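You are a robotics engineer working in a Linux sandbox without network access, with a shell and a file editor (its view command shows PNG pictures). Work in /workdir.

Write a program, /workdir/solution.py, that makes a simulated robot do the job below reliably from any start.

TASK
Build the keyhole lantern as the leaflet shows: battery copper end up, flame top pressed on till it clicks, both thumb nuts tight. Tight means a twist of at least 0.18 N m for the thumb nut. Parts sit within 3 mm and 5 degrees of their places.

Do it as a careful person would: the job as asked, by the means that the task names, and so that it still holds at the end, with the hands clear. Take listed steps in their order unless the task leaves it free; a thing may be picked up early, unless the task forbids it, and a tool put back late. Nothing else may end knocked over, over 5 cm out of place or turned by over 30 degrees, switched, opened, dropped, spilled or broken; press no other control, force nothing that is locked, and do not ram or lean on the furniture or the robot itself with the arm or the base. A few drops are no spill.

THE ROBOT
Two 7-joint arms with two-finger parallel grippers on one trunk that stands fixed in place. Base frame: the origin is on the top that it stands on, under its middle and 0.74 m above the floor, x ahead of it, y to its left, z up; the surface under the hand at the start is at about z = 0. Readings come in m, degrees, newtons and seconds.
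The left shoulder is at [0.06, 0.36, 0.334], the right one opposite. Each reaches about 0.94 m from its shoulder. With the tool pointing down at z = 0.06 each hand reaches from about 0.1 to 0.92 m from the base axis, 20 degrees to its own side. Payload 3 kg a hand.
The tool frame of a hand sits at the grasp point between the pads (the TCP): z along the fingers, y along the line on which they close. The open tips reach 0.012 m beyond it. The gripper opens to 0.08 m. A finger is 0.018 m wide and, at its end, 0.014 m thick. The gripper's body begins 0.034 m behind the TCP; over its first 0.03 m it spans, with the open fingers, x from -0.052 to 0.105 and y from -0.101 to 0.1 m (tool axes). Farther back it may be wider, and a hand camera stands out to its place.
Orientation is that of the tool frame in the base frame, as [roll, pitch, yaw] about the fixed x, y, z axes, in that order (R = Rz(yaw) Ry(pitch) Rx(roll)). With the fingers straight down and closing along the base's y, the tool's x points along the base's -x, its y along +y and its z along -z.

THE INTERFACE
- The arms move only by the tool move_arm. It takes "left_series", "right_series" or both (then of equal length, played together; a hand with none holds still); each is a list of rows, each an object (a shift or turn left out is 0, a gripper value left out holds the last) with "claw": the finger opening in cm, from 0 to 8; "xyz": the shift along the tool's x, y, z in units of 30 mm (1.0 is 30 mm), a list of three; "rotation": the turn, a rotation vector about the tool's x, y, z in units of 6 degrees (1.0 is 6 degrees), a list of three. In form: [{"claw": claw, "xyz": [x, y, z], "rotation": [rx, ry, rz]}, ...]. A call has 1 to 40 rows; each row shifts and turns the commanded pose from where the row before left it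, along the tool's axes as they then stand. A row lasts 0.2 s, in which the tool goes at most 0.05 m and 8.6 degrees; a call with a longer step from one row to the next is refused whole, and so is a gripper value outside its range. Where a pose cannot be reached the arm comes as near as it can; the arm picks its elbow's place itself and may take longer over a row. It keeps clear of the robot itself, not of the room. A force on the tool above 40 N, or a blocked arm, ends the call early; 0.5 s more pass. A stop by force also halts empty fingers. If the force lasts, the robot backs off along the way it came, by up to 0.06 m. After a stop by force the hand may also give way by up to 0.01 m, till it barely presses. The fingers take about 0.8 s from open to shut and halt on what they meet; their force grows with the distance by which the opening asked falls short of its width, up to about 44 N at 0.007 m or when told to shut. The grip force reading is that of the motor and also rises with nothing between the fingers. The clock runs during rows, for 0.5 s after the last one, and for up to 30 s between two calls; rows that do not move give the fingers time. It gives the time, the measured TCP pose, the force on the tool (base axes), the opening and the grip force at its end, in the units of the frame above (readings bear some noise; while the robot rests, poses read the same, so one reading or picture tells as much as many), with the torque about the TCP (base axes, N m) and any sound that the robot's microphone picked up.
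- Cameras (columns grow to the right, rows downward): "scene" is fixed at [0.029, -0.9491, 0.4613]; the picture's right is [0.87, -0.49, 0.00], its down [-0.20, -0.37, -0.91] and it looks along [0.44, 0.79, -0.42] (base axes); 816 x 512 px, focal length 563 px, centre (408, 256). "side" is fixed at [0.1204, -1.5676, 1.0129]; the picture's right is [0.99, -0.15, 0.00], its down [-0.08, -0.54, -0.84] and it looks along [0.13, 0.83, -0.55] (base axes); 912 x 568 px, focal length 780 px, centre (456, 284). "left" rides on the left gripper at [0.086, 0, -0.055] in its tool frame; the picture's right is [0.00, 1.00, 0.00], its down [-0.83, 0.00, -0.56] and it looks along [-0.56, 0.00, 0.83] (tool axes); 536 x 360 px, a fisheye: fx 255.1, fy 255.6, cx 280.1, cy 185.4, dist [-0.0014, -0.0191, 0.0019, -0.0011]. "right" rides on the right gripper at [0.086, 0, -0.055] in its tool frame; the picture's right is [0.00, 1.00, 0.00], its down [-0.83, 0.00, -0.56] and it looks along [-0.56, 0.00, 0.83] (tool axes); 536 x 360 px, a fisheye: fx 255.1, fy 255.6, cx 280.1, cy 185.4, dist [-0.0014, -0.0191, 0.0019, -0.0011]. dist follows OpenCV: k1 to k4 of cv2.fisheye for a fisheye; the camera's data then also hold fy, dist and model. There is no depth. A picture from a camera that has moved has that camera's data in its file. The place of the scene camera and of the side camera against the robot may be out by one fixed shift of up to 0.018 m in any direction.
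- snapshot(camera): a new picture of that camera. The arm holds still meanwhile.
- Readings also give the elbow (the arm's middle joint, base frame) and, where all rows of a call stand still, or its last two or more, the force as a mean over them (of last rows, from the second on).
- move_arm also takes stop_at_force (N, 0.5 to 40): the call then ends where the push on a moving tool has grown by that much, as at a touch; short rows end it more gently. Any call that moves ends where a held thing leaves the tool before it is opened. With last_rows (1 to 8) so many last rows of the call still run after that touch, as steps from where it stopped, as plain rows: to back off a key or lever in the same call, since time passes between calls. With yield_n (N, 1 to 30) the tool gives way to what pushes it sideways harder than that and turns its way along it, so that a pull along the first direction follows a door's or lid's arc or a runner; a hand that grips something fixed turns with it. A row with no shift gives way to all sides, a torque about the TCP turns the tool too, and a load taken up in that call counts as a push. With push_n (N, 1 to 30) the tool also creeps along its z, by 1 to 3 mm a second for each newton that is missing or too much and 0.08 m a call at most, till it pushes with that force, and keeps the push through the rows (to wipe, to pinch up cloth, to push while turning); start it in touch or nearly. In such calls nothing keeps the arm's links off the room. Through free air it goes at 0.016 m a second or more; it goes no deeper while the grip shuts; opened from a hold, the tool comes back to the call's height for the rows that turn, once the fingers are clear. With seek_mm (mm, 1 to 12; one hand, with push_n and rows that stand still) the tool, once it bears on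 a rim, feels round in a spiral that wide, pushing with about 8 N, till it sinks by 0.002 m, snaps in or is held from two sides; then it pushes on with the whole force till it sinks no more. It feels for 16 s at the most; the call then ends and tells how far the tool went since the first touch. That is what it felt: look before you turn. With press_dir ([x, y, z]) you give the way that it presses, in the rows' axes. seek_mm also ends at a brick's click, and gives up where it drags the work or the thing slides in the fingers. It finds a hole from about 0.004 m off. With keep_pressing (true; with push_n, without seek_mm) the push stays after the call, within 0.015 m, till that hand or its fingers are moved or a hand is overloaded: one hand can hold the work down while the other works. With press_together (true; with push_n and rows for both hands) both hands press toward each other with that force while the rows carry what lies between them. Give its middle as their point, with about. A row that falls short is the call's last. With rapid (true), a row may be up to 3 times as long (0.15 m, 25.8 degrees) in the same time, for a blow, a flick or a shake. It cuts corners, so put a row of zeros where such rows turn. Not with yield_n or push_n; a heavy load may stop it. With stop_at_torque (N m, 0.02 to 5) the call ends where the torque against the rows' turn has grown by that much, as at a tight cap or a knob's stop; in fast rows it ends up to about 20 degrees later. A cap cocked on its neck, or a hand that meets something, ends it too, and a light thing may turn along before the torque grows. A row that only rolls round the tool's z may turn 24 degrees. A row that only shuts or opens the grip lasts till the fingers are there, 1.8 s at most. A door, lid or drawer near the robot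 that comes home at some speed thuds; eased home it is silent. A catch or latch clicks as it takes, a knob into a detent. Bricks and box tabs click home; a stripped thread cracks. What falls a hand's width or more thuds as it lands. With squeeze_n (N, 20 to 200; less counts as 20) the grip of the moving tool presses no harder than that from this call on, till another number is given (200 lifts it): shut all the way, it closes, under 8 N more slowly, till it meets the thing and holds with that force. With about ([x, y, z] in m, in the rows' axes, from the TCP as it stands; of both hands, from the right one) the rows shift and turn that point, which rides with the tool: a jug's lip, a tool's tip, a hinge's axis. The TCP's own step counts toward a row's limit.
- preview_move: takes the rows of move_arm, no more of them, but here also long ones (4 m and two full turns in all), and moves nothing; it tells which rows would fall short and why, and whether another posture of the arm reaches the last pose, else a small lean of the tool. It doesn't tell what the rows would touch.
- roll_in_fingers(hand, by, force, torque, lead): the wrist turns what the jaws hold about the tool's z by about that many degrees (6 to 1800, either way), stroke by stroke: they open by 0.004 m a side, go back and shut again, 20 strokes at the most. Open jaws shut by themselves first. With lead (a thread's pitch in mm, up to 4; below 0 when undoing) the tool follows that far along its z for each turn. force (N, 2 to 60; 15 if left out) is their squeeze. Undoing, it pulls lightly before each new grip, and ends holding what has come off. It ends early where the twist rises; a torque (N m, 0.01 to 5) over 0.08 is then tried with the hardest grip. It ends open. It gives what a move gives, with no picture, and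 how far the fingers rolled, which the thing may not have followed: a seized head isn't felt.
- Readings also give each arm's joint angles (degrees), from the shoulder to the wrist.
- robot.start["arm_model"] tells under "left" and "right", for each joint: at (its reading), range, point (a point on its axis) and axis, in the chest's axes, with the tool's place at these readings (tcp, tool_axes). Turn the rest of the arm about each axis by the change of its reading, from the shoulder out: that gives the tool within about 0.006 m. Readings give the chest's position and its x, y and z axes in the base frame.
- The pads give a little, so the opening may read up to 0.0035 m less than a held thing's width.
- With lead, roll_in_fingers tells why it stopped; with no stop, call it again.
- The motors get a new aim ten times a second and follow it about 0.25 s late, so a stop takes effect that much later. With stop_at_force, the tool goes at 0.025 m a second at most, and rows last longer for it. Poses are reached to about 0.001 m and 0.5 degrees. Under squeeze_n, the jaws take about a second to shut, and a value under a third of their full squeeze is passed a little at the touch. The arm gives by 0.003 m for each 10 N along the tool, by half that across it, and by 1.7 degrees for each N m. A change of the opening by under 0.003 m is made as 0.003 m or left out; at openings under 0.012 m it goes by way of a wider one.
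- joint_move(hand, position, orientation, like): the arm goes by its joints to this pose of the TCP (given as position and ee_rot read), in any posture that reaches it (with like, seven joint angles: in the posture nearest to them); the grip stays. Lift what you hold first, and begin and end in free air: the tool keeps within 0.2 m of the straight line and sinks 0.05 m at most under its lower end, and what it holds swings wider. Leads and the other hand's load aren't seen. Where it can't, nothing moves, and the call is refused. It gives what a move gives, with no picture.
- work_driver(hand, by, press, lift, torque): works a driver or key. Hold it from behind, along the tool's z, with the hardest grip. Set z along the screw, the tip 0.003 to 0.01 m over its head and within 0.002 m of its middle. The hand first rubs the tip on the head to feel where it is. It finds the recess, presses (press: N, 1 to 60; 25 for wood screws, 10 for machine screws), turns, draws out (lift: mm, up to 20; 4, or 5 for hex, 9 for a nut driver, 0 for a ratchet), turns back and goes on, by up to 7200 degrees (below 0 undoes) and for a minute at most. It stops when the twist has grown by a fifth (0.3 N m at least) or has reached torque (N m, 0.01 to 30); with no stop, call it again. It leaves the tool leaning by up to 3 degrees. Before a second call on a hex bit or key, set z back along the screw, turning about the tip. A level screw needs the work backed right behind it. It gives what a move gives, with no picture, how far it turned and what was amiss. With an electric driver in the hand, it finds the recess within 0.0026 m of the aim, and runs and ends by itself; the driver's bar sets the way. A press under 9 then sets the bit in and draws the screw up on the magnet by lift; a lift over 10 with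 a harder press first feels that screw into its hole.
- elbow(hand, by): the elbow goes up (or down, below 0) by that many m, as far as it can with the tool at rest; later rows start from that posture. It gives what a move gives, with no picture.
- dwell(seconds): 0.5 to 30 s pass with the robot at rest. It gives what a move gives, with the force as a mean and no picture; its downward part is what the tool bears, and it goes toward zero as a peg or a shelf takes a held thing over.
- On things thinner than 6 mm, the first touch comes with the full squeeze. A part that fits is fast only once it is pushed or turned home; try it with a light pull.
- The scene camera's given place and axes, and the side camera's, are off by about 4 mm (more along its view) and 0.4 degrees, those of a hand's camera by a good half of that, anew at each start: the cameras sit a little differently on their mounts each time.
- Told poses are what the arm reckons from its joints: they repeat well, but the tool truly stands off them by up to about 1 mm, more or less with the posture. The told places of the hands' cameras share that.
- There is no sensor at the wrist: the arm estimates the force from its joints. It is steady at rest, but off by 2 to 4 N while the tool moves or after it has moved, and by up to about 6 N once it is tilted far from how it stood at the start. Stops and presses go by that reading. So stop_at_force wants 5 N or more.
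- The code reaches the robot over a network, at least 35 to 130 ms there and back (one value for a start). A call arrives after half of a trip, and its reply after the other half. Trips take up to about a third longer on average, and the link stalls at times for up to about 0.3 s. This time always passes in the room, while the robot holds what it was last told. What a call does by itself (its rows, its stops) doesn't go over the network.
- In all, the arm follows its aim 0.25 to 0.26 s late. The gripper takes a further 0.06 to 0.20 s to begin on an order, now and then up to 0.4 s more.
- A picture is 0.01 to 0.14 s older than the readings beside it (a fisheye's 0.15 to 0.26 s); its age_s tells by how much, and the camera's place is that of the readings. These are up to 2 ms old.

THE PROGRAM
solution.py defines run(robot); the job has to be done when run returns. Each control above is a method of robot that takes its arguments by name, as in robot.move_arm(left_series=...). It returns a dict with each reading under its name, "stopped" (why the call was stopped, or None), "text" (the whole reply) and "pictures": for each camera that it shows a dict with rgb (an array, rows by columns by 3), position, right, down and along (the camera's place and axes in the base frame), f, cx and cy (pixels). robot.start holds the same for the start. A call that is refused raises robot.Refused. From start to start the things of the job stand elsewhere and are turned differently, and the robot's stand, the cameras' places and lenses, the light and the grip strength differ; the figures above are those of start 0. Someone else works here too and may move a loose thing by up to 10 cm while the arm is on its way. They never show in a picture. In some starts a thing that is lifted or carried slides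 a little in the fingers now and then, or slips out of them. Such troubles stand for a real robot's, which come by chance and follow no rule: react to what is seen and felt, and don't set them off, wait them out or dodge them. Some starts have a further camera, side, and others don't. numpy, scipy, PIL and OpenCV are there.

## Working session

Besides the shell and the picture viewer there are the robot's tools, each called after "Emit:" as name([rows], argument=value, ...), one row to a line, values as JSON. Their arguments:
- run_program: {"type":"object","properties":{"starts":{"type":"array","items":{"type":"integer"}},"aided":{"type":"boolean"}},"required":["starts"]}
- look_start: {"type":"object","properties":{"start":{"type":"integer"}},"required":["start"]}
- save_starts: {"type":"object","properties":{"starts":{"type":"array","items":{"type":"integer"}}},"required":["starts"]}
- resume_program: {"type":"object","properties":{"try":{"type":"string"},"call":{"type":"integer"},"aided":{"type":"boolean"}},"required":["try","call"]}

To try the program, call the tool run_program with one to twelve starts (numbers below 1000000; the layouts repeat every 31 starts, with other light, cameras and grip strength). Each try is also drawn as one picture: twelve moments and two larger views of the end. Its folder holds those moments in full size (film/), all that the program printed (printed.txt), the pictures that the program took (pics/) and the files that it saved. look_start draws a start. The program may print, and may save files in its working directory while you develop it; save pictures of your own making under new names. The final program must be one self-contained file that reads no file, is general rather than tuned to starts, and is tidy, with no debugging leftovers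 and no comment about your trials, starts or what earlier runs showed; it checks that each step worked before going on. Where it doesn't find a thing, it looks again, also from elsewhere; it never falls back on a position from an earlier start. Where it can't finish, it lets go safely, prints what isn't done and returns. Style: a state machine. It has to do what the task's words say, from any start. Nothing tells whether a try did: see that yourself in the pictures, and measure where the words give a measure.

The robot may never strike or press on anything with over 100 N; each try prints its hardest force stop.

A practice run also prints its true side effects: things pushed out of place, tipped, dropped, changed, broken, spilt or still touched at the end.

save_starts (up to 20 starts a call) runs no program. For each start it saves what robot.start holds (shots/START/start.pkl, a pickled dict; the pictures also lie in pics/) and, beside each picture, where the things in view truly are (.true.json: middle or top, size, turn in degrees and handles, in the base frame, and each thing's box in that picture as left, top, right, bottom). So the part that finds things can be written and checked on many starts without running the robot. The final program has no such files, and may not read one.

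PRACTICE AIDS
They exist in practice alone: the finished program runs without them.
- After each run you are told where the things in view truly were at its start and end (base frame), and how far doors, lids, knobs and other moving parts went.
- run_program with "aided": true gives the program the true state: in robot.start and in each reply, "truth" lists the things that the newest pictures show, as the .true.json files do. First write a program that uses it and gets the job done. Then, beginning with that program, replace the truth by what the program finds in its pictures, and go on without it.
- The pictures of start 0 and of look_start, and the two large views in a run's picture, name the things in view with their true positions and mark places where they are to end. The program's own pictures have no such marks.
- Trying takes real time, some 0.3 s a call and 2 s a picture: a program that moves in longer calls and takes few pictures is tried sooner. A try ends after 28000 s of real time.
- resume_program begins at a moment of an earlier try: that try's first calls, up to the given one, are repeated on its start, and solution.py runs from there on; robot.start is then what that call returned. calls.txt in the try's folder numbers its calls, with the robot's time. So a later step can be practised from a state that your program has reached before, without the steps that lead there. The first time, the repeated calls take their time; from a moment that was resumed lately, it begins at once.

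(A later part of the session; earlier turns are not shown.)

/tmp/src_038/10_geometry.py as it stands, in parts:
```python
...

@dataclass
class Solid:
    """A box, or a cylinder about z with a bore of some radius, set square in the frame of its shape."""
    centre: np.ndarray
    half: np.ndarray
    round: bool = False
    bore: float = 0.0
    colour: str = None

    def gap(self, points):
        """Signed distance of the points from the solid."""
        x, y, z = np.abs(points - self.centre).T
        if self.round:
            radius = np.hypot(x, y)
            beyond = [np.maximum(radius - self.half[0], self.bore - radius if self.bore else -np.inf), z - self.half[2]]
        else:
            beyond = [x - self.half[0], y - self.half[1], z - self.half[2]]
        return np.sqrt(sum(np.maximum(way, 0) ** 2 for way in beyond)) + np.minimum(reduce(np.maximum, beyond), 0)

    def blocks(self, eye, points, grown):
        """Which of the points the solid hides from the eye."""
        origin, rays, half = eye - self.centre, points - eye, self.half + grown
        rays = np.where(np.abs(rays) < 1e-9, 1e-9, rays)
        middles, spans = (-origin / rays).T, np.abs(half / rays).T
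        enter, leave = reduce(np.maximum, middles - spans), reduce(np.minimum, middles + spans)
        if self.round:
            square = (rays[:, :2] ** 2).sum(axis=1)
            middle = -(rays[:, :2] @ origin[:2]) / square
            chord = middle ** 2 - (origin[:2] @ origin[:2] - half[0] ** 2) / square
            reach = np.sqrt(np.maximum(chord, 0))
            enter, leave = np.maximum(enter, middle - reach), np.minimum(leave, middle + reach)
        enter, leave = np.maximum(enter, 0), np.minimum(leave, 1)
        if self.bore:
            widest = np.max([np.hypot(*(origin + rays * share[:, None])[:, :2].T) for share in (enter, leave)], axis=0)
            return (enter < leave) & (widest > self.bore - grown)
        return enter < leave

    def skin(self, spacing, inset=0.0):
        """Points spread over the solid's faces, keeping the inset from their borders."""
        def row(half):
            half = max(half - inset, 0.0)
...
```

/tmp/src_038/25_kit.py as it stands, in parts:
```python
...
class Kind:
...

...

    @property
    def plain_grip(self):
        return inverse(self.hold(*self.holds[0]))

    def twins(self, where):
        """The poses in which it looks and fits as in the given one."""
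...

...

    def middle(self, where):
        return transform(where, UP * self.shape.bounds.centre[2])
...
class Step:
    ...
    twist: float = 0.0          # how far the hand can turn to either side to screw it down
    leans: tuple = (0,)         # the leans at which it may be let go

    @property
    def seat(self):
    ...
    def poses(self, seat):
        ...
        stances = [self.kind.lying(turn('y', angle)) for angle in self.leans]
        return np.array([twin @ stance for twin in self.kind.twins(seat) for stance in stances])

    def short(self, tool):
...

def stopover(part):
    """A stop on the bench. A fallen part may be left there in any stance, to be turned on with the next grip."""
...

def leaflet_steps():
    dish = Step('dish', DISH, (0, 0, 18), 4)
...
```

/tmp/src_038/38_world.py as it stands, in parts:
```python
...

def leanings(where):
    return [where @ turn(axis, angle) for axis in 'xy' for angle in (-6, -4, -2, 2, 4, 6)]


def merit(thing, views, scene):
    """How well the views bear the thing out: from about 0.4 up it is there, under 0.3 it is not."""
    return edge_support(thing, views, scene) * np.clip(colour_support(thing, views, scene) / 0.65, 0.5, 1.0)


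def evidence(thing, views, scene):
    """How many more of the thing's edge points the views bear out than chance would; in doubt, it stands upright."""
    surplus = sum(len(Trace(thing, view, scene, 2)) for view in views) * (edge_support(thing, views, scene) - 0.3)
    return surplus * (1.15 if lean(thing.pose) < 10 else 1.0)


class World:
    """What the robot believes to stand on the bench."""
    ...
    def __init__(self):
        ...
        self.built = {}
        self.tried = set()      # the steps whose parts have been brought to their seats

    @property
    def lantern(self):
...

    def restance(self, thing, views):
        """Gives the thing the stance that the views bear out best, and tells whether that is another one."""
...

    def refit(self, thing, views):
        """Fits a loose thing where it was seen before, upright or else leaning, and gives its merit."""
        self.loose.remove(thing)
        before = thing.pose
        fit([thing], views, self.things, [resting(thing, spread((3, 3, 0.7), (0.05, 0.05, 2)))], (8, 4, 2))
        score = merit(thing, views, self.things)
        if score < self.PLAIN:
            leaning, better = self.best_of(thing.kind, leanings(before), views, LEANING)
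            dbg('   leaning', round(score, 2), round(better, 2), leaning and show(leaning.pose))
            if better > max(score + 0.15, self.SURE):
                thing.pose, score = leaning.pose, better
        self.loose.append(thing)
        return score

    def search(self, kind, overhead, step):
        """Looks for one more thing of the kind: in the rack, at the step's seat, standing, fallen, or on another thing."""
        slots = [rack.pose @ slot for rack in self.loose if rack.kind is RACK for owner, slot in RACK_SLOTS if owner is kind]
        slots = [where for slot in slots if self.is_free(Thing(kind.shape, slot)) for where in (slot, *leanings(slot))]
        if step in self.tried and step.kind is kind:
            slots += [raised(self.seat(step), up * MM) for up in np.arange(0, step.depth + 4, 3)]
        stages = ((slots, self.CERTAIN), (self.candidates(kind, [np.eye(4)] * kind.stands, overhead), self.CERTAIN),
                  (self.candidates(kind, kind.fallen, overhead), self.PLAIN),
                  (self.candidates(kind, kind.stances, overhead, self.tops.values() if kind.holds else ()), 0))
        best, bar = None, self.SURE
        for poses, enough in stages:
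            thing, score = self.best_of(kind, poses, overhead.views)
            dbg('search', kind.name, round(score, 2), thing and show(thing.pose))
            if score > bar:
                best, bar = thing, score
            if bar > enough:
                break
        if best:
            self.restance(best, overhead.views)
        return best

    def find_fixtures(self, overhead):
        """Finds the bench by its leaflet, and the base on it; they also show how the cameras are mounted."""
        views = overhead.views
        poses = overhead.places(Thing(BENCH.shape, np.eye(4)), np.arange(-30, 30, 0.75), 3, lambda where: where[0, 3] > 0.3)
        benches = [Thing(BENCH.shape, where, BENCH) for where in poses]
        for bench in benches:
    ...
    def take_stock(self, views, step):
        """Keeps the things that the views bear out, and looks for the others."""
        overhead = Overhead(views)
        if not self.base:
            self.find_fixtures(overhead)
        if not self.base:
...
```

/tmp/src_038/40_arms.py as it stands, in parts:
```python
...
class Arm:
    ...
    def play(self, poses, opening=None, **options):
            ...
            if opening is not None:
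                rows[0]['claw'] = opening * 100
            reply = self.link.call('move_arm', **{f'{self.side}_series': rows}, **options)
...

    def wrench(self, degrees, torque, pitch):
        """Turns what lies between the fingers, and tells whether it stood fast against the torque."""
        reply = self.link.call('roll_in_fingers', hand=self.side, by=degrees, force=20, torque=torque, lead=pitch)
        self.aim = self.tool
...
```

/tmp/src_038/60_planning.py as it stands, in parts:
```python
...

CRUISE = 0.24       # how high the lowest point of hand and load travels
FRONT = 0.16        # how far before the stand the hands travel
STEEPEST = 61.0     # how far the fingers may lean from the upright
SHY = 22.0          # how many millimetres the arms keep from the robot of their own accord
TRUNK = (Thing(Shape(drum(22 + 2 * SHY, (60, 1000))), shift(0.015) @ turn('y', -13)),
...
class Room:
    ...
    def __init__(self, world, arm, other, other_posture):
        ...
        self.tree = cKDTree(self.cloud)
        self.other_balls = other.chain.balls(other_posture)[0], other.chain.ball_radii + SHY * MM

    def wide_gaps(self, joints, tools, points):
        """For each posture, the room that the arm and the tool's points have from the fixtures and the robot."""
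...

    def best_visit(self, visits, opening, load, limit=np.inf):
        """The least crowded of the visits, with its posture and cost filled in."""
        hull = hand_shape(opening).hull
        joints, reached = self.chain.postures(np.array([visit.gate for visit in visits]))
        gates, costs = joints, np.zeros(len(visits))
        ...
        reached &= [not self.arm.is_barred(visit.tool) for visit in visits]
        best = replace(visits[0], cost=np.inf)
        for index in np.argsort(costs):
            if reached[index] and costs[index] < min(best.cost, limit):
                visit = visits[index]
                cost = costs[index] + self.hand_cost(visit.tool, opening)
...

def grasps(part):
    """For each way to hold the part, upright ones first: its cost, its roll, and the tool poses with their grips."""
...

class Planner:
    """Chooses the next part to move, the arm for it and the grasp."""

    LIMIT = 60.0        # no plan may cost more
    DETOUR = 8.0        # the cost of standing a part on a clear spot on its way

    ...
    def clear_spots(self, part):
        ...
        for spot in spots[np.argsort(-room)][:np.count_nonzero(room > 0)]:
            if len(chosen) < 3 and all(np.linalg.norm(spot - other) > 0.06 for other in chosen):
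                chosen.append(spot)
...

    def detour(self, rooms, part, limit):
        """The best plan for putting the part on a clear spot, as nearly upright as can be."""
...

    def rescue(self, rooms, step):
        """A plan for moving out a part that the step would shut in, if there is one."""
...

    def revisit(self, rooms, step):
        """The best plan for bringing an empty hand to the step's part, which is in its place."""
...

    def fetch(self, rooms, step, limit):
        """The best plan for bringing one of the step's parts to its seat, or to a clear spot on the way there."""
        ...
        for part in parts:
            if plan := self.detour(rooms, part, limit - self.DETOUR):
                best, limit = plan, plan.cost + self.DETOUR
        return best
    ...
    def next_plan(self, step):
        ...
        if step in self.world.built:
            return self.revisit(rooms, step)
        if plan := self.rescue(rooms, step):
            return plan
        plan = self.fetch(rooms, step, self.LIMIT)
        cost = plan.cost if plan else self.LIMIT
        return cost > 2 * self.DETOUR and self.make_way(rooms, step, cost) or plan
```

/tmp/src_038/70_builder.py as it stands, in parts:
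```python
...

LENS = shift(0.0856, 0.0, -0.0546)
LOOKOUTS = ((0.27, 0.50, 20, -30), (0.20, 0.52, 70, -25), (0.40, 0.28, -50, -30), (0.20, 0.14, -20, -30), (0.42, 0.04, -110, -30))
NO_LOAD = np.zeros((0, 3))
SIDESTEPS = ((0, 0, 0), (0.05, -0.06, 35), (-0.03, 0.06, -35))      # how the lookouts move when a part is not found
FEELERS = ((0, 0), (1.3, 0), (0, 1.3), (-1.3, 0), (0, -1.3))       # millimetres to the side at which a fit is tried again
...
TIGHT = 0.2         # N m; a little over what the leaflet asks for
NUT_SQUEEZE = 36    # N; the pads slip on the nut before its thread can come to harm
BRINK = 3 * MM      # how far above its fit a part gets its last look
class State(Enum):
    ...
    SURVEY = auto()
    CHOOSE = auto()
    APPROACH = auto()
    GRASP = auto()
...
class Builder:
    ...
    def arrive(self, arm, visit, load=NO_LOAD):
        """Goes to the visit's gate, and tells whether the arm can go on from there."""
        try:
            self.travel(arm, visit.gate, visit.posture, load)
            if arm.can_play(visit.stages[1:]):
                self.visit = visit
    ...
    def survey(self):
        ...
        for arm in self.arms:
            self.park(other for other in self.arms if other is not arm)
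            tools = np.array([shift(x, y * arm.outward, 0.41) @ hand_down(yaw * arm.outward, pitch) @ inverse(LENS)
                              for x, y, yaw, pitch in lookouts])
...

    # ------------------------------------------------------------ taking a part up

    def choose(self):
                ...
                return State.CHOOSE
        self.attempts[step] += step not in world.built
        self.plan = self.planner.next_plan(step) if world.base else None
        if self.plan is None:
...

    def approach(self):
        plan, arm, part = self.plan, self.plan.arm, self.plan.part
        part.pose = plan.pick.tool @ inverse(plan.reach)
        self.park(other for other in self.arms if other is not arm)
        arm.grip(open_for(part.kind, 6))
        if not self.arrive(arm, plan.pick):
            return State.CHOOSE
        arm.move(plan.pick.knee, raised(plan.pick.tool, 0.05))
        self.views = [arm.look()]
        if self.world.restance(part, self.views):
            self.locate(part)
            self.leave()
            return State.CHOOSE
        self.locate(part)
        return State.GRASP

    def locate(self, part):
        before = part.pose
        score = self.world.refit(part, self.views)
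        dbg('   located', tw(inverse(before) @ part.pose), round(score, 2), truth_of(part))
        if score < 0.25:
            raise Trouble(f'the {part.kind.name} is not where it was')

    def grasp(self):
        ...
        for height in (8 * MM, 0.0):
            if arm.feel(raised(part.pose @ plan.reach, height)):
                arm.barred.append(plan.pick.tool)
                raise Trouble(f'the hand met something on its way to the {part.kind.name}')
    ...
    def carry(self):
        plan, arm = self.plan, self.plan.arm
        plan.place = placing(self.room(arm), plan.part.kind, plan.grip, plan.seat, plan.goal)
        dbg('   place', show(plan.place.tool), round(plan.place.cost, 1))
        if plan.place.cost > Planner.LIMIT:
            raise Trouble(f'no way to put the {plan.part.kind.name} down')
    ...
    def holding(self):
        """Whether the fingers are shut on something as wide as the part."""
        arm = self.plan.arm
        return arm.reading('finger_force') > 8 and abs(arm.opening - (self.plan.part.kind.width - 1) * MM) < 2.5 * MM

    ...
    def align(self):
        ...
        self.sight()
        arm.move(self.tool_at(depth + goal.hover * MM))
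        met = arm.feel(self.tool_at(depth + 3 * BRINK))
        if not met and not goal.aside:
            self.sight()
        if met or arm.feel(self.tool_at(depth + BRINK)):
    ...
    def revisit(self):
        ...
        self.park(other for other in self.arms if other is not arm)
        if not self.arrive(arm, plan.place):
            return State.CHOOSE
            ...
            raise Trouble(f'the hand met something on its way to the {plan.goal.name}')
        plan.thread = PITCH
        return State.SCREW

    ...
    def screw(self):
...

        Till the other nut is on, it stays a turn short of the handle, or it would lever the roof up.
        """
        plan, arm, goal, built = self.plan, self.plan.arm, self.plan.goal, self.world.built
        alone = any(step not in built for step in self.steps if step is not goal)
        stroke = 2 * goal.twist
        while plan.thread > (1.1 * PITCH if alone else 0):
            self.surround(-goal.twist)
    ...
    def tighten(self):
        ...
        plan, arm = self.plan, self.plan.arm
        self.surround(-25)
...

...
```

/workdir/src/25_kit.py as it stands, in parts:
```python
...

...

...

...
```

```bash
cd /workdir && cat > /tmp/ed.py <<'E'
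exec(open('/workdir/dev/edit.py').read())
sub('40_arms.py',"rows[0]['claw'] = opening * 100","rows[0]['claw'] = min(opening, OPEN) * 100")
sub('40_arms.py','def wrench(self, degrees, torque, pitch):','def wrench(self, degrees, force, torque, pitch):')
sub('40_arms.py','force=20, torque=torque','force=force, torque=torque')

# ---- kit
sub('25_kit.py','''    leans: tuple = (0,)         # the leans at which it may be let go
''','''    leans: tuple = (0,)         # the leans at which it may be let go
    bearings: tuple = ()        # where its top may point if it is left lying
''')
sub('25_kit.py','''        return np.array([twin @ stance for twin in self.kind.twins(seat) for stance in stances])
''','''        poses = (np.array(self.kind.twins(seat))[:, None] @ stances).reshape(-1, 4, 4)
        strays = wrap(np.degrees(np.arctan2(poses[:, 1, 2:3], poses[:, 0, 2:3])) - self.bearings)
        return poses[(poses[:, 2, 2] > 0.9) | (np.abs(strays) < 12).any(axis=1)]
''')
between('25_kit.py','def stopover','def leaflet_steps','''def stopover(part, bearings=()):
    """A stop on the bench. A fallen part may be left there lying, to be turned on with the next grip."""
    kind = part.kind
    leans = [angle for angle in np.arange(-180, 180, 7.5)
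             if any(abs(abs(angle) - lean(stance)) < kind.sway + 1 for stance in kind.stances)]
    return Step(kind.name, kind, None, 0, slack=15, leans=leans if lean(part.pose) > 20 else [0], bearings=bearings)


''')

# ---- world
between('38_world.py','def leanings','def merit','''def leanings(where):
    return [where @ turn(axis, angle) for axis in 'xy' for angle in (-6, -4, -2, 2, 4, 6)]


def shiftings(where):
    return [shift(x * MM, y * MM) @ where for x, y in itertools.product((-3, 0, 3), repeat=2)]


''')
between('38_world.py','def evidence','class World','''def evidence(thing, views, scene):
    """How many more of the thing's edge points the views bear out than chance would."""
    return sum(len(Trace(thing, view, scene, 2)) for view in views) * max(edge_support(thing, views, scene) - 0.3, 0)


''')
sub('38_world.py','''        self.tried = set()      # the steps whose parts have been brought to their seats
''','''        self.tried = set()      # the steps whose parts have been brought to their seats
        self.hunches = {}       # for each kind, the finds that need a closer look
''')
between('38_world.py','    def restance','    def find_fixtures','''    def refit(self, thing, views):
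        """Fits a loose thing where it was seen before, or else leaning or shifted a little, and gives its merit."""
        self.loose = [other for other in self.loose if other is not thing]
        before = thing.pose
        fit([thing], views, self.things, [resting(thing, spread((3, 3, 0.7), (0.05, 0.05, 2)))], (8, 4, 2))
        score = merit(thing, views, self.things)
        for poses, freedom in ((shiftings(before), RESTING), (leanings(before), LEANING)):
            if score < self.PLAIN:
                other, better = self.best_of(thing.kind, poses, views, freedom)
                dbg('   leaning', round(score, 2), round(better, 2), other and show(other.pose))
                if better > max(score + 0.15, self.SURE):
                    thing.pose, score = other.pose, better
        self.loose.append(thing)
        return score

    def examine(self, thing, views):
        """Like refit, for close views, which may also show that the thing lies in another stance."""
        score = self.refit(thing, views)
        kind, place = thing.kind, thing.kind.middle(thing.pose)
        scene = [other for other in self.things if other is not thing]
        bar = 1.15 * evidence(thing, views, scene)
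        for stance in kind.stances if kind.tumbles else []:
            for yaw in kind.yaws(stance, 20):
                other = replace(thing, pose=shift(*place[:2], self.ground(place)) @ turn('z', yaw) @ kind.lying(stance))
                fit([other], views, scene, [resting(other, spread((5, 5, 0.3), (0.05, 0.05, 10)))], (8, 4, 2))
                if evidence(other, views, scene) > bar and merit(other, views, scene) > self.SURE:
                    dbg('   stance', round(bar), round(evidence(other, views, scene)), show(other.pose))
                    thing.pose, bar, score = other.pose, evidence(other, views, scene), merit(other, views, scene)
        return score

    def search(self, kind, overhead, step):
        """Looks for one more thing of the kind: in the rack, at the step's seat, standing, fallen, or on another thing."""
        slots = [rack.pose @ slot for rack in self.loose if rack.kind is RACK for owner, slot in RACK_SLOTS if owner is kind]
        slots = [where for slot in slots if self.is_free(Thing(kind.shape, slot)) for where in (slot, *leanings(slot))]
        if step in self.tried and step.kind is kind:
            slots += [raised(self.seat(step), up * MM) for up in np.arange(0, step.depth + 4, 3)]
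        stages = ((slots, self.CERTAIN), (self.candidates(kind, [np.eye(4)] * kind.stands, overhead), self.CERTAIN),
                  (self.candidates(kind, kind.fallen, overhead), self.PLAIN),
                  (self.candidates(kind, kind.stances, overhead, self.tops.values() if kind.holds else ()), 0))
        found = [(None, self.SURE)]
        for poses, enough in stages:
            found = sorted(found + [self.best_of(kind, [where], overhead.views) for where in poses], key=lambda pair: -pair[1])
            best, score = found[0]
            dbg('search', kind.name, round(score, 2), best and show(best.pose))
            if score > enough:
                break
        if kind.tumbles and (score < self.PLAIN or lean(best.pose) > 10):
            hunches = []
            for thing, score in found:
                if thing and score > 0.2 and all(distance(thing.pose, other.pose) > 0.03 for other in hunches):
                    hunches.append(thing)
            self.hunches.setdefault(kind, []).extend(hunches[:4])
        return best

''')
sub('38_world.py','''        overhead = Overhead(views)
        if not self.base:
            self.find_fixtures''','''        overhead, self.hunches = Overhead(views), {}
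        if not self.base:
            self.find_fixtures''')
sub('25_kit.py','''    def middle(self, where):''','''    @property
    def tumbles(self):
        return self.stands and bool(self.fallen)

    def middle(self, where):''')

# ---- planning
between('60_planning.py','@dataclass\nclass Plan','class Planner','''@dataclass
class Grasp:
    """A way to hold a part."""
    cost: float
    options: list       # tool poses, each with the part's pose in the tool's frame once the fingers have closed
    widths: tuple       # the least and the most millimetres that may lie between the pads
    roll: float = 0.0


@dataclass
class Plan:
    arm: Arm
    part: Thing
    goal: Step          # its step, or a stop on the bench on the way there
    seat: np.ndarray
    cost: float
    widths: tuple
    pick: Visit = None
    place: Visit = None
    reach: np.ndarray = None    # the tool's pose in the part's frame, before the fingers close
    grip: np.ndarray = None     # the part's pose in the tool's frame, once they have closed
    origin: np.ndarray = None   # where the part was taken up
    misses: int = 0             # how often it has not gone in, or not got tight
    threaded: bool = False      # whether it may have caught on its rod, so that the lantern would come along
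    thread: float = 0.0         # millimetres that it has yet to be screwed down
    mended: bool = False        # whether it has had a second go at its seat
    returning: bool = False     # whether it is on its way back to its origin

    def opening(self, margin):
        """The opening that leaves so many millimetres on each side of the part."""
        return min(OPEN, (max(self.widths) + 2 * margin) * MM)


def deepened(tool, part):
    """The tool's pose with the fingertips past its grasp point, but clear of what the part lies on."""
    return raised(tool, max(tool[2, 3] - 12 * MM, transform(part.pose, part.shape.hull)[:, 2].min() + 1.5 * MM) - tip_height(tool))


def grasps(part):
    """The proper ways to hold the part, upright ones first."""
    kind, twins, unturned = part.kind, part.kind.twins(part.pose), 90 * (lean(part.pose) > 110)
    slants = sorted(itertools.product(np.arange(-180, 180, 7.5), kind.rolls), key=lambda slant: np.hypot(slant[0], 4 * slant[1]))
    for (pitch, roll), (rank, (x, z)), facing in itertools.product(slants, enumerate(kind.holds), kind.facings):
        hold, options = kind.hold(x, z, facing, pitch), []
        for twin in twins:
            tool = twin @ hold
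            if abs(tool[2, 1]) < 0.12 and lean(tool) > 180 - STEEPEST:
                tool = deepened(tool, part)
                options.append((tool @ turn('x', roll), inverse(tool) @ twin))
                slant = max(180 - lean(tool), abs(pitch) - unturned)
        if options:
            yield Grasp((slant / 20) ** 2 + (roll / 5) ** 2 + rank, options, (kind.width, kind.width), roll)


def pinches(part):
    """Rough holds across any side of a part that has fallen over, good only for getting it out of a tight place."""
    twin = min(part.kind.twins(part.pose), key=lambda twin: abs(twin[2, 1]))
    for pitch, skew in itertools.product(range(-30, 46, 15), range(0, 360, 30)):
        tool = deepened(shift(*part.kind.middle(twin)) @ hand_down(heading(twin[:3, 2]) + skew, pitch), part)
        across = transform(inverse(tool), part.points())[:, 1]
        tools = [shift(*unit(tool[:2, 0]) * aside * MM) @ tool @ shift(y=(across.min() + across.max()) / 2) for aside in (0, -4, 4)]
        if np.ptp(across) < OPEN - 8 * MM:
            yield Grasp(12 + 10 * (skew % 90 > 0) + (pitch / 20) ** 2, [(tool, inverse(tool) @ twin) for tool in tools],
                        (12, round(np.ptp(across) / MM)))


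def trouble_left(where):
    """What it will cost to stand a part up that lies so."""
    return np.interp(lean(where), (0, 20, 30, 180), (0, 2, 13, 28))


def put_downs(goal, seat, grip):
    """The visits that would bring a part in the given grip to its seat."""
    load = transform(grip, goal.kind.shape.hull)
    tools = goal.poses(seat) @ inverse(grip)
    short = goal.short(tools[0])
    straight = (goal.depth + goal.hover) * MM + 0.02 - short
    if goal.twist:
        # The strokes clear the handle only with the camera along it, and the rod shows best from outside.
        return [Visit.to(raised(tool, short), load, straight, goal.twist, 2 - 2 * tool[:3, 0] @ seat[:3, 0]) for tool in tools
                if lean(tool) > 172 and abs(tool[:3, 1] @ seat[:3, 1]) > 0.997]
    steepest = 32 if goal.depth and goal.kind.stands else STEEPEST
    tools = [tool for tool in tools if abs(tool[2, 1]) < 0.15 and lean(tool) > 180 - steepest]
    return [Visit.to(raised(tool, short), load, straight, drawback=trouble_left(tool @ grip)) for tool in tools]


def placing(room, plan, limit=np.inf):
    """The best of the plan's put-downs."""
    visits = [visit for visit in put_downs(plan.goal, plan.seat, plan.grip) if visit.drawback < limit]
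    return room.best_visit(visits, plan.opening(4), transform(plan.grip, plan.part.shape.hull), limit)


def cheapest_plan(rooms, part, goal, seat, limit):
    """The best plan under the limit for taking the part to the seat; with no goal, only for taking it up."""
    best, kind, ways = None, part.kind, []
    rough = kind.tumbles and 20 < lean(part.pose) < 160 and (not goal or goal.bearings)
    for grasp in itertools.chain(grasps(part), pinches(part) if rough else ()):
        if grasp.cost < limit:
            drawbacks = [visit.drawback for visit in put_downs(goal, seat, grasp.options[0][1])] if goal else [0.0]
            ways.append((grasp.cost + min(drawbacks, default=np.inf), grasp))
    for (least, grasp), room in itertools.product(sorted(ways, key=lambda way: way[0]), rooms):
        if least > limit or np.linalg.norm(part.pose[:3, 3] - room.chain.shoulder) > 0.92:
            continue
        tool, grip = grasp.options[0]
        load = transform(grip, kind.shape.hull)
        straight = max(0.06, tool[2, 3] + 0.03 - part.pose[2, 3] * kind.stands)
        plan = Plan(room.arm, part, goal, seat, grasp.cost, grasp.widths)
        plan.pick = room.best_visit([Visit.to(tool, load, straight) for tool, _ in grasp.options], plan.opening(6), load, limit - least)
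        plan.cost += plan.pick.cost
        if plan.cost < limit:
            plan.grip = next(grip for tool, grip in grasp.options if tool is plan.pick.tool)
            plan.reach = inverse(plan.grip) @ turn('x', grasp.roll)
            plan.cost += placing(room, plan, limit - plan.cost).cost if goal else 0.0
        if plan.cost < limit:
            best, limit = plan, plan.cost
    return best


''')
sub('60_planning.py','''        hull = hand_shape(opening).hull
        joints, reached''','''        best, hull = Visit(None, None, None), hand_shape(opening).hull
        if not visits:
            return best
        joints, reached''')
sub('60_planning.py','''        best = replace(visits[0], cost=np.inf)
''','')
sub('60_planning.py','len(chosen) < 3 and all(np.linalg.norm(spot - other) > 0.06','len(chosen) < 6 and all(np.linalg.norm(spot - other) > 0.09')
between('60_planning.py','    def detour','    def rescue','''    def bearings(self, rooms, kind, spot):
        """The headings in which a part that lies on the spot is easily stood up."""
        parts = {yaw: Thing(kind.shape, spot @ turn('z', yaw) @ kind.lying(ON_SIDE), kind) for yaw in range(0, 360, 45)}
        return [yaw for yaw, part in parts.items() if cheapest_plan(rooms, part, stopover(part), spot, 2 * self.DETOUR)]

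    def detour(self, rooms, part, limit):
        """The best plan for putting the part on a clear spot: upright, or else so that the next grip can stand it up."""
        if limit <= 0 or not part.kind.stands or not (pick := cheapest_plan(rooms, part, None, None, limit)):
            return None
        best, spots = None, self.clear_spots(part)
        for lying, spot in itertools.product((False, True) if lean(part.pose) > 20 else (False,), spots):
            if pick.cost + lying * trouble_left(ON_SIDE) < limit:
                goal = stopover(part, self.bearings(rooms, part.kind, spot) if lying else ())
                if plan := cheapest_plan(rooms, part, goal, spot, limit):
                    best, limit = plan, plan.cost - 1.5
                    if lying:
                        break
        return best

''')
between('60_planning.py','    def revisit','    def fetch','''    def errand(self, rooms, part, step, visits, opening):
        """The best plan for one of the visits with an empty hand."""
        found = [(room.best_visit(visits, opening, NO_LOAD, self.LIMIT), room.arm) for room in rooms]
        visit, arm = min(found, key=lambda pair: pair[0].cost)
        plan = Plan(arm, part, step, self.world.seat(step), visit.cost, (step.kind.width,) * 2, place=visit, grip=step.kind.plain_grip)
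        return plan if plan.cost < self.LIMIT else None

    def inspection(self, part, step):
        """The best plan for a close, slanting look at the part."""
        place, visits = part.kind.middle(part.pose), []
        for height, pitch, yaw in itertools.product((0.06, 0.12, 0.2), (0, 15, 30), range(0, 360, 20)):
            tool = shift(*place) @ hand_down(yaw, pitch) @ shift(z=-height - part.shape.crown / 2)
            if not any(thing.hides((tool @ LENS)[:3, 3], place[None], 4 * MM)[0] for thing in self.world.things if thing is not part):
                visits.append(Visit.to(tool, NO_LOAD, 0.02, drawback=60 * height))
        return self.errand(self.rooms(self.world), part, step, visits, OPEN)

''')
sub('60_planning.py','''            if plan := self.detour(rooms, part, limit - self.DETOUR):
''','''            if plan := self.detour(rooms, part, limit - self.DETOUR + (0 if best else trouble_left(part.pose))):
''')
sub('60_planning.py','''            return self.revisit(rooms, step)
''','''            visits = put_downs(step, self.world.seat(step), step.kind.plain_grip)
            return self.errand(rooms, self.world.built[step], step, visits, (step.kind.width + 8) * MM)
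''')
sub('60_planning.py','''        cost = plan.cost if plan else self.LIMIT
''','''        cost = min(plan.cost if plan else np.inf, self.LIMIT)
''')
sub('60_planning.py','''SHY = 22.0 ''','''LENS = shift(0.0856, 0.0, -0.0546)
NO_LOAD = np.zeros((0, 3))
SHY = 22.0 ''')

# ---- builder
B='70_builder.py'
sub(B,'LENS = shift(0.0856, 0.0, -0.0546)\n',''); sub(B,'NO_LOAD = np.zeros((0, 3))\n','')
sub(B,'NUT_SQUEEZE = 36','NUT_SQUEEZE = 32')
sub(B,'    CHOOSE = auto()\n','    INSPECT = auto()\n    CHOOSE = auto()\n')
sub(B,'''        """Goes to the visit's gate, and tells whether the arm can go on from there."""
        try:
''','''        """Goes to the visit's gate, and tells whether the arm can go on from there."""
        self.park(other for other in self.arms if other is not arm)
        try:
''')
sub(B,'''        self.park(other for other in self.arms if other is not arm)
        if not self.arrive(arm, plan.place):''','''        if not self.arrive(arm, plan.place):''')
sub(B,'''    # ------------------------------------------------------------ taking a part up
''','''    def inspect(self):
        """Takes a close look at a place where the survey had only an inkling of the step's part."""
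        world, step = self.world, self.step
        part = world.hunches[step.kind].pop(0)
        wanted = part in world.loose or world.missing(part.kind) and world.is_free(part)
        plan = self.plan = self.planner.inspection(part, step) if wanted else None
        if plan and self.arrive(plan.arm, plan.place):
            plan.arm.move(plan.place.knee, plan.place.tool, opening=OPEN)
            score = world.examine(part, [plan.arm.look()])
            dbg('   inspected', round(score, 2), show(part.pose), truth_of(part))
            if score < World.SURE:
                world.loose.remove(part)
            self.leave()
        return State.CHOOSE

    # ------------------------------------------------------------ taking a part up
''')
sub(B,'''        self.attempts[step] += step not in world.built
''','''        if world.hunches.get(step.kind):
            return State.INSPECT
        self.attempts[step] += step not in world.built
''')
between(B,'    def approach','    def grasp','''    def approach(self):
        plan, arm, part = self.plan, self.plan.arm, self.plan.part
        expected = part.pose = plan.pick.tool @ inverse(plan.reach)
        arm.grip(plan.opening(6))
        if not self.arrive(arm, plan.pick):
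            return State.CHOOSE
        arm.move(plan.pick.knee, raised(plan.pick.tool, 0.05))
        self.views = [arm.look()]
        self.locate(self.world.examine)
        if lean(inverse(expected) @ part.pose) < 12:
            return State.GRASP
        self.leave()
        return State.CHOOSE

    def locate(self, fitting):
        part, before = self.plan.part, self.plan.part.pose
        score = fitting(part, self.views)
        dbg('   located', tw(inverse(before) @ part.pose), round(score, 2), truth_of(part))
        if score < 0.25:
            raise Trouble(f'the {part.kind.name} is not where it was')

''')
sub(B,'''            if arm.feel(raised(part.pose @ plan.reach, height)):
''','''            if arm.feel(raised(part.pose @ plan.reach, height)) and distance(arm.tool, part.pose @ plan.reach) > 2 * MM:
''')
sub(B,'''                self.locate(part)
        arm.grip(0)''','''                self.locate(self.world.refit)
        arm.grip(0)''')
sub(B,'placing(self.room(arm), plan.part.kind, plan.grip, plan.seat, plan.goal)','placing(self.room(arm), plan)')
sub(B,'''        arm = self.plan.arm
        return arm.reading('finger_force') > 8 and abs(arm.opening - (self.plan.part.kind.width - 1) * MM) < 2.5 * MM''','''        arm, (least, most) = self.plan.arm, self.plan.widths
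        return arm.reading('finger_force') > 8 and least - 3.5 < arm.opening / MM < most + 1.5''')
sub(B,'''        arm.move(self.tool_at(depth + goal.hover * MM))
        met =''','''        arm.move(self.tool_at(depth + goal.hover * MM))
        if not depth:
            return State.INSERT
        met =''')
sub(B,'''        plan.thread = PITCH
        return State.SCREW''','''        plan.thread = PITCH
        return State.SCREW''')
sub(B,'''        Till the other nut is on, it stays a turn short of the handle, or it would lever the roof up.
''','''        Till the other nut is on, it stays a turn short of the handle, or it would lever the roof up.
        After that it gets a turn to spare, in which the pads slip.
''')
sub(B,'while plan.thread > (1.1 * PITCH if alone else 0):','while plan.thread > PITCH * (1.1 if alone else -0.9):')
between(B,'        self.surround(-25)\n        if arm.wrench','    def release','''        for force in (20, NUT_SQUEEZE):
            self.surround(-25)
            if arm.wrench(50, force, TIGHT, PITCH):
                dbg('   tight', plan.misses, probe(self))
                self.fastened.add(plan.goal)
                return State.RELEASE
        if plan.misses == 2:
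            arm.barred.append(plan.place.tool)
            raise Trouble(f'the {plan.goal.name} does not get tight')
        plan.thread, plan.misses = 0.0, plan.misses + 1
        return State.SCREW

''')
sub(B,'''        self.world.loose.append(part)
        self.world.restance(part, self.views)
        self.locate(part)
''','''        self.locate(self.world.examine)
''')
import re
s=open('/workdir/src/'+B).read()
s=re.sub(r'open_for\((?:NUT|plan\.part\.kind|part\.kind), ([\d.]+)\)',r'plan.opening(\1)',s)
s=s.replace("plan.goal = Step(plan.part.kind.name, plan.part.kind, None, 0 if plan.part.kind.stands else 16)","plan.goal = Step(kind.name, kind, None, 0, slack=15) if kind.stands else Step(kind.name, kind, None, 16)")
s=s.replace("                plan.seat, plan.misses, plan.returning = plan.origin, 0, True","                kind, plan.seat, plan.misses, plan.returning = plan.part.kind, plan.origin, 0, True")
open('/workdir/src/'+B,'w').write(s)
E
python3 /tmp/ed.py && sed -i 's/op=open_for(part.kind,6)/op=min(OPEN,(g.widths[1]+12)*MM)/; s/for awk,roll,options in grasps(part):/for g in [*grasps(part),*(pinches(part) if 20<lean(part.pose)<160 else ())]:/; s/tool,grip=options\[0\];/options=g.options; tool,grip=options[0];/' dev/st.py && grep -n "def hull" -B1 -A8 src/10_geometry.py && grep -n "def wrap" -A2 src/10_geometry.py
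cat > /tmp/a.py <<'E'
exec(open('/workdir/dev/st.py').read())
import time
for run,call,kind in (('6',423,NUT),('18',300,BATTERY),('3',399,BATTERY),('3',540,BATTERY),('22',183,BODY)):
    b=restore('runs/038_start'+run,call); print('==',run,[(t.kind.name,show(t.pose)) for t in b.world.loose if t.kind is kind])
    step=next(s for s in b.steps if s.kind is kind and s not in b.world.built)
    for n in range(4):
        t=time.time(); p=b.planner.next_plan(step)
        if not p: print('none',round(time.time()-t)); break
        pl=placing(b.planner.rooms(b.world)[b.arms.index(p.arm)],p); new=pl.tool@p.grip
        print(round(time.time()-t),'s',p.goal.name,p.arm.side,show(p.pick.tool),p.widths,round(p.cost,1),'->',show(pl.tool),round(lean(new)))
        if p.goal is step: break
        k=p.part.kind; st=min(k.stances,key=lambda s:abs(lean(s)-lean(new))); p.part.pose=shift(*k.middle(new)[:2])@turn('z',heading(new[:3,2]))@k.lying(st)
E
python3 /tmp/a.py
```

```text
242-    @cached_property
243:    def hull(self):
244-        """Fewer points on the skin, enough to keep clear of large things."""
245-        return np.vstack([solid.skin(60 * MM) for solid in self.solids])
246-
247-    @cached_property
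248-    def core(self):
249-        """Points a little way under the skin."""
250-        return np.vstack([replace(solid, half=np.maximum(solid.half - 1.5 * MM, 0), bore=solid.bore and solid.bore + 1.5 * MM)
251-                          .skin(self.bounds.half.max() / 4) for solid in self.solids])
87:def wrap(degrees):
88-    return (degrees + 180.0) % 360.0 - 180.0
89-
Still running in the background as job /tmp/bash_jobs.1000/b336dd36354f (pid 7178).
```

```bash
kill -- -$(cat /tmp/bash_jobs.1000/b336dd36354f/pid); cd /workdir; sed -i 's/^import time/import time,cProfile,pstats,signal\npr=cProfile.Profile()\ndef stop(*a):\n    pr.disable(); pstats.Stats(pr).sort_stats("cumtime").print_stats(22); raise SystemExit\nsignal.signal(signal.SIGALRM,stop); signal.alarm(150); pr.enable()/' /tmp/a.py; python3 -u /tmp/a.py 2>&1 | cut -c1-170
```

```text
== 6 [('thumb nut', '(244.4,-361.8,17.3) yaw -0.0 lean 180.0')]
112 s candle body left (146.9,-244.0,35.0) yaw 52.5 lean 157.5 (36, 36) 2.4 -> (340.0,540.0,34.5) yaw 97.5 lean 157.5 0
         50860079 function calls in 149.897 seconds

   Ordered by: cumulative time
   List reduced from 325 to 22 due to restriction <22>

   ncalls  tottime  percall  cumtime  percall filename:lineno(function)
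        2    0.002    0.001  149.782   74.891 /tmp/_all.py:1765(next_plan)
      132    0.304    0.002  149.116    1.130 /tmp/_all.py:1640(cheapest_plan)
        5    0.016    0.003  134.027   26.805 /tmp/_all.py:1697(detour)
        4    0.002    0.000  126.632   31.658 /tmp/_all.py:1741(fetch)
     2080    1.286    0.001  121.907    0.059 /tmp/_all.py:1480(best_visit)
       10    0.004    0.000   74.857    7.486 /tmp/_all.py:1692(bearings)
     6240   16.932    0.003   60.652    0.010 /tmp/_all.py:1456(wide_gaps)
        2    0.000    0.000   58.023   29.012 /tmp/_all.py:1752(make_way)
     8322   12.948    0.002   41.810    0.005 /tmp/_all.py:1237(solve)
      166    0.009    0.000   38.001    0.229 /tmp/_all.py:1634(placing)
  1088329   24.549    0.000   24.549    0.000 {method 'reduce' of 'numpy.ufunc' objects}
   250767   15.200    0.000   21.460    0.000 /tmp/_all.py:111(gap)
     1881    0.979    0.001   20.021    0.011 /tmp/_all.py:1619(put_downs)
     2082    0.326    0.000   19.586    0.009 /tmp/_all.py:1259(postures)
    32945    0.073    0.000   16.472    0.000 /tmp/_all.py:279(gap)
     8163    4.255    0.001   15.753    0.002 /tmp/_all.py:1471(hand_cost)
        2    0.006    0.003   14.768    7.384 /tmp/_all.py:1711(rescue)
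    32945    0.215    0.000   14.188    0.000 /tmp/_all.py:223(gap)
   254852    2.161    0.000    8.212    0.000 /tmp/_all.py:1432(to)
    89492    5.470    0.000    7.628    0.000 /tmp/_all.py:1219(links)
   893840    2.640    0.000    7.071    0.000 /tmp/_all.py:78(lean)
```

```bash
cd /workdir && cat > /tmp/ed.py <<'E'
exec(open('/workdir/dev/edit.py').read())
P='60_planning.py'
between(P,'    def best_visit','                visit = visits[index]','''    def arm_costs(self, stages, opening):
        """For each run of tool poses: the posture at its start, and how crowded and cramped the arm gets on the way."""
        starts, reached = self.chain.postures(stages[:, 0])
        joints, costs, hull = starts, np.zeros(len(stages)), hand_shape(opening).hull
        for tools in stages.swapaxes(0, 1):
            joints, there = self.chain.solve(tools, joints, rounds=7)
            reached &= there
            costs = np.maximum(costs, crowding(self.wide_gaps(joints, tools, hull), 20 * MM) + crowding(self.chain.slack(joints), 10.0))
        return starts, np.where(reached, costs, np.inf)

    def best_visit(self, visits, opening, load, limit=np.inf):
        """The least crowded of the visits, with its posture and cost filled in."""
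        best, hull = Visit(None, None, None), hand_shape(opening).hull
        visits = [visit for visit in visits if visit.drawback < limit and not self.arm.is_barred(visit.tool)]
        if not visits:
            return best
        gates, costs = self.arm_costs(np.array([visit.stages for visit in visits]), opening)
        costs += [visit.drawback for visit in visits]
        for index in np.argsort(costs):
            if costs[index] < min(best.cost, limit):
''')
sub(P,'''other.chain.ball_radii + SHY * MM
''','''other.chain.ball_radii + SHY * MM
        self.picks = {}     # the best visit for each grasp that has been weighed
''')
between(P,'def placing','class Planner','''def placing(room, plan, limit=np.inf):
    """The best of the plan's put-downs."""
    load = transform(plan.grip, plan.part.shape.hull)
    return room.best_visit(put_downs(plan.goal, plan.seat, plan.grip), plan.opening(4), load, limit)


def picking(room, plan, grasp):
    """The best visit for taking the plan's part up in that grasp."""
    part, (tool, grip) = plan.part, grasp.options[0]
    if (key := (part, grasp.widths, tool.tobytes())) not in room.picks:
        load, straight = transform(grip, part.shape.hull), max(0.06, tool[2, 3] + 0.03 - part.pose[2, 3] * part.kind.stands)
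        room.picks[key] = room.best_visit([Visit.to(tool, load, straight) for tool, _ in grasp.options], plan.opening(6), load, LIMIT)
    return room.picks[key]


def cheapest_plan(rooms, part, goal, seat, limit):
    """The best plan under the limit for taking the part to the seat; with no goal, only for taking it up."""
    best, rough = None, part.kind.tumbles and 20 < lean(part.pose) < 160 and (not goal or goal.bearings)
    for grasp, room in itertools.product([*grasps(part), *(pinches(part) if rough else ())], rooms):
        if grasp.cost > limit or np.linalg.norm(part.pose[:3, 3] - room.chain.shoulder) > 0.92:
            continue
        plan = Plan(room.arm, part, goal, seat, grasp.cost, grasp.widths)
        plan.pick = picking(room, plan, grasp)
        plan.cost += plan.pick.cost
        if plan.cost < limit:
            plan.grip = next(grip for tool, grip in grasp.options if np.array_equal(tool, plan.pick.tool))
            plan.reach = inverse(plan.grip) @ turn('x', grasp.roll)
            plan.cost += placing(room, plan, limit - plan.cost).cost if goal else 0.0
        if plan.cost < limit:
            best, limit = plan, plan.cost
    return best


''')
between(P,'    def bearings','    def detour','''    @staticmethod
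    def bearings(rooms, kind, spot):
        """The headings in which a part that lies on the spot is easy to grip aslant, as it has to be to stand it up."""
        yaws, hold = np.arange(0, 360, 22.5), kind.lying(ON_SIDE) @ kind.hold(*kind.holds[0], 180, -45)
        tools = np.array([spot @ turn('z', yaw) @ hold for yaw in yaws])
        stages = np.array([Visit.to(tool, NO_LOAD, 0.06).stages for tool in tools])
        costs = np.min([room.arm_costs(stages, OPEN)[1] for room in rooms], axis=0)
        return yaws[costs + [rooms[0].hand_cost(raised(tool, 0.01), OPEN) for tool in tools] < 3].tolist()

''')
sub(P,'''    LIMIT = 60.0        # no plan may cost more
''','')
sub(P,'''CRUISE = 0.24 ''','''LIMIT = 60.0        # the most that a way may cost for being crowded
CRUISE = 0.24 ''')
for f in (P,'70_builder.py'):
    s=open('/workdir/src/'+f).read().replace('self.LIMIT','LIMIT').replace('Planner.LIMIT','LIMIT'); open('/workdir/src/'+f,'w').write(s)
E
python3 /tmp/ed.py; sed -i 's/alarm(150)/alarm(400)/; s/; pr.enable()//; s/print_stats(22)/print_stats(0)/' /tmp/a.py; python3 -u /tmp/a.py 2>&1 | cut -c1-170
```

```text
== 6 [('thumb nut', '(244.4,-361.8,17.3) yaw -0.0 lean 180.0')]
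none 38
== 18 [('battery', '(282.4,-211.7,7.1) yaw 22.7 lean 90.0')]
none 28
== 3 [('battery', '(236.0,-228.7,6.6) yaw 57.7 lean 90.0')]
none 22
== 3 [('battery', '(557.5,-286.5,6.3) yaw -104.6 lean 90.0')]
none 13
== 22 [('candle body', '(93.9,-242.4,41.6) yaw 0.0 lean 180.0')]
none 29
```

```bash
cd /workdir && sed -i 's/kind.hold(\*kind.holds\[0\], 180, -45)/kind.hold(*kind.holds[0], pitch=45)/' src/60_planning.py; python3 -u /tmp/a.py 2>&1 | cut -c1-170
```

```text
== 6 [('thumb nut', '(244.4,-361.8,17.3) yaw -0.0 lean 180.0')]
24 s candle body left (146.9,-244.0,35.0) yaw 52.5 lean 157.5 (36, 36) 2.4 -> (340.0,540.0,34.5) yaw 97.5 lean 157.5 0
20 s battery left (335.5,-227.7,47.6) yaw 0.0 lean 180.0 (14, 14) 0.9 -> (360.0,-240.0,46.0) yaw -30.0 lean 180.0 0
19 s flame top left (199.2,-203.4,15.9) yaw 67.5 lean 172.5 (36, 36) 1.0 -> (540.0,520.0,17.1) yaw 67.5 lean 172.5 0
19 s battery left (360.0,-240.0,46.0) yaw 12.2 lean 180.0 (14, 14) 1.3 -> (360.0,-240.0,46.0) yaw 37.5 lean 180.0 0
== 18 [('battery', '(282.4,-211.7,7.1) yaw 22.7 lean 90.0')]
14 s roof right (397.4,-271.9,27.2) yaw 96.9 lean 172.5 (44, 44) 2.3 -> (560.0,-580.0,27.6) yaw 90.0 lean 172.5 0
17 s thumb nut left (104.4,-200.7,15.6) yaw 45.0 lean 172.5 (26, 26) 1.4 -> (400.0,-300.0,16.1) yaw -15.0 lean 172.5 0
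15 s thumb nut right (400.0,-300.0,16.1) yaw -114.5 lean 172.5 (26, 26) 0.7 -> (320.0,-560.0,16.1) yaw 142.5 lean 172.5 0
13 s handle left (384.5,-42.1,48.7) yaw 105.5 lean 180.0 (22, 22) 1.1 -> (480.0,480.0,48.0) yaw 180.0 lean 180.0 0
== 3 [('battery', '(236.0,-228.7,6.6) yaw 57.7 lean 90.0')]
18 s thumb nut left (275.7,-357.6,16.9) yaw -172.5 lean 150.0 (26, 26) 3.9 -> (560.0,-260.0,17.9) yaw 22.5 lean 150.0 0
17 s roof right (376.3,-101.5,28.3) yaw 155.9 lean 157.5 (44, 44) 9.9 -> (360.0,-140.0,29.0) yaw -90.0 lean 157.5 0
17 s battery left (224.6,-246.5,15.0) yaw 57.5 lean 165.0 (12, 14) 33.7 -> (376.8,577.6,15.4) yaw -142.5 lean 165.0 90
5 s battery left (396.5,592.7,16.3) yaw -142.5 lean 135.0 (14, 14) 6.4 -> (374.3,587.4,46.0) yaw 127.5 lean 135.0 0
== 3 [('battery', '(557.5,-286.5,6.3) yaw -104.6 lean 90.0')]
19 s amber tube right (440.4,-360.9,84.7) yaw -180.0 lean 180.0 (51, 51) 0.9 -> (440.0,-380.0,84.0) yaw -90.0 lean 180.0 0
19 s amber tube right (440.0,-380.0,84.0) yaw 178.3 lean 180.0 (51, 51) 1.1 -> (440.0,-380.0,84.0) yaw 135.0 lean 180.0 0
18 s amber tube right (440.0,-380.0,84.0) yaw 161.6 lean 180.0 (51, 51) 1.1 -> (440.0,-380.0,84.0) yaw -157.5 lean 180.0 0
21 s amber tube right (440.0,-380.0,84.0) yaw -179.6 lean 180.0 (51, 51) 1.1 -> (440.0,-380.0,84.0) yaw -165.0 lean 180.0 0
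== 22 [('candle body', '(93.9,-242.4,41.6) yaw 0.0 lean 180.0')]
32 s flame top left (131.5,-91.4,16.6) yaw 180.0 lean 165.0 (36, 36) 1.6 -> (540.0,-300.0,17.9) yaw -45.0 lean 165.0 0
23 s candle body left (93.9,-242.4,23.0) yaw -120.0 lean 127.5 (36, 36) 39.2 -> (579.7,-177.8,20.9) yaw 97.5 lean 150.0 98
13 s candle body right (581.5,-191.1,20.8) yaw 97.5 lean 135.0 (36, 36) 11.2 -> (580.0,-181.4,34.4) yaw -90.0 lean 142.5 8
8 s candle body right (580.0,-180.0,32.0) yaw 172.5 lean 180.0 (36, 36) 0.9 -> (309.1,217.6,54.0) yaw -52.8 lean 180.0 0
```

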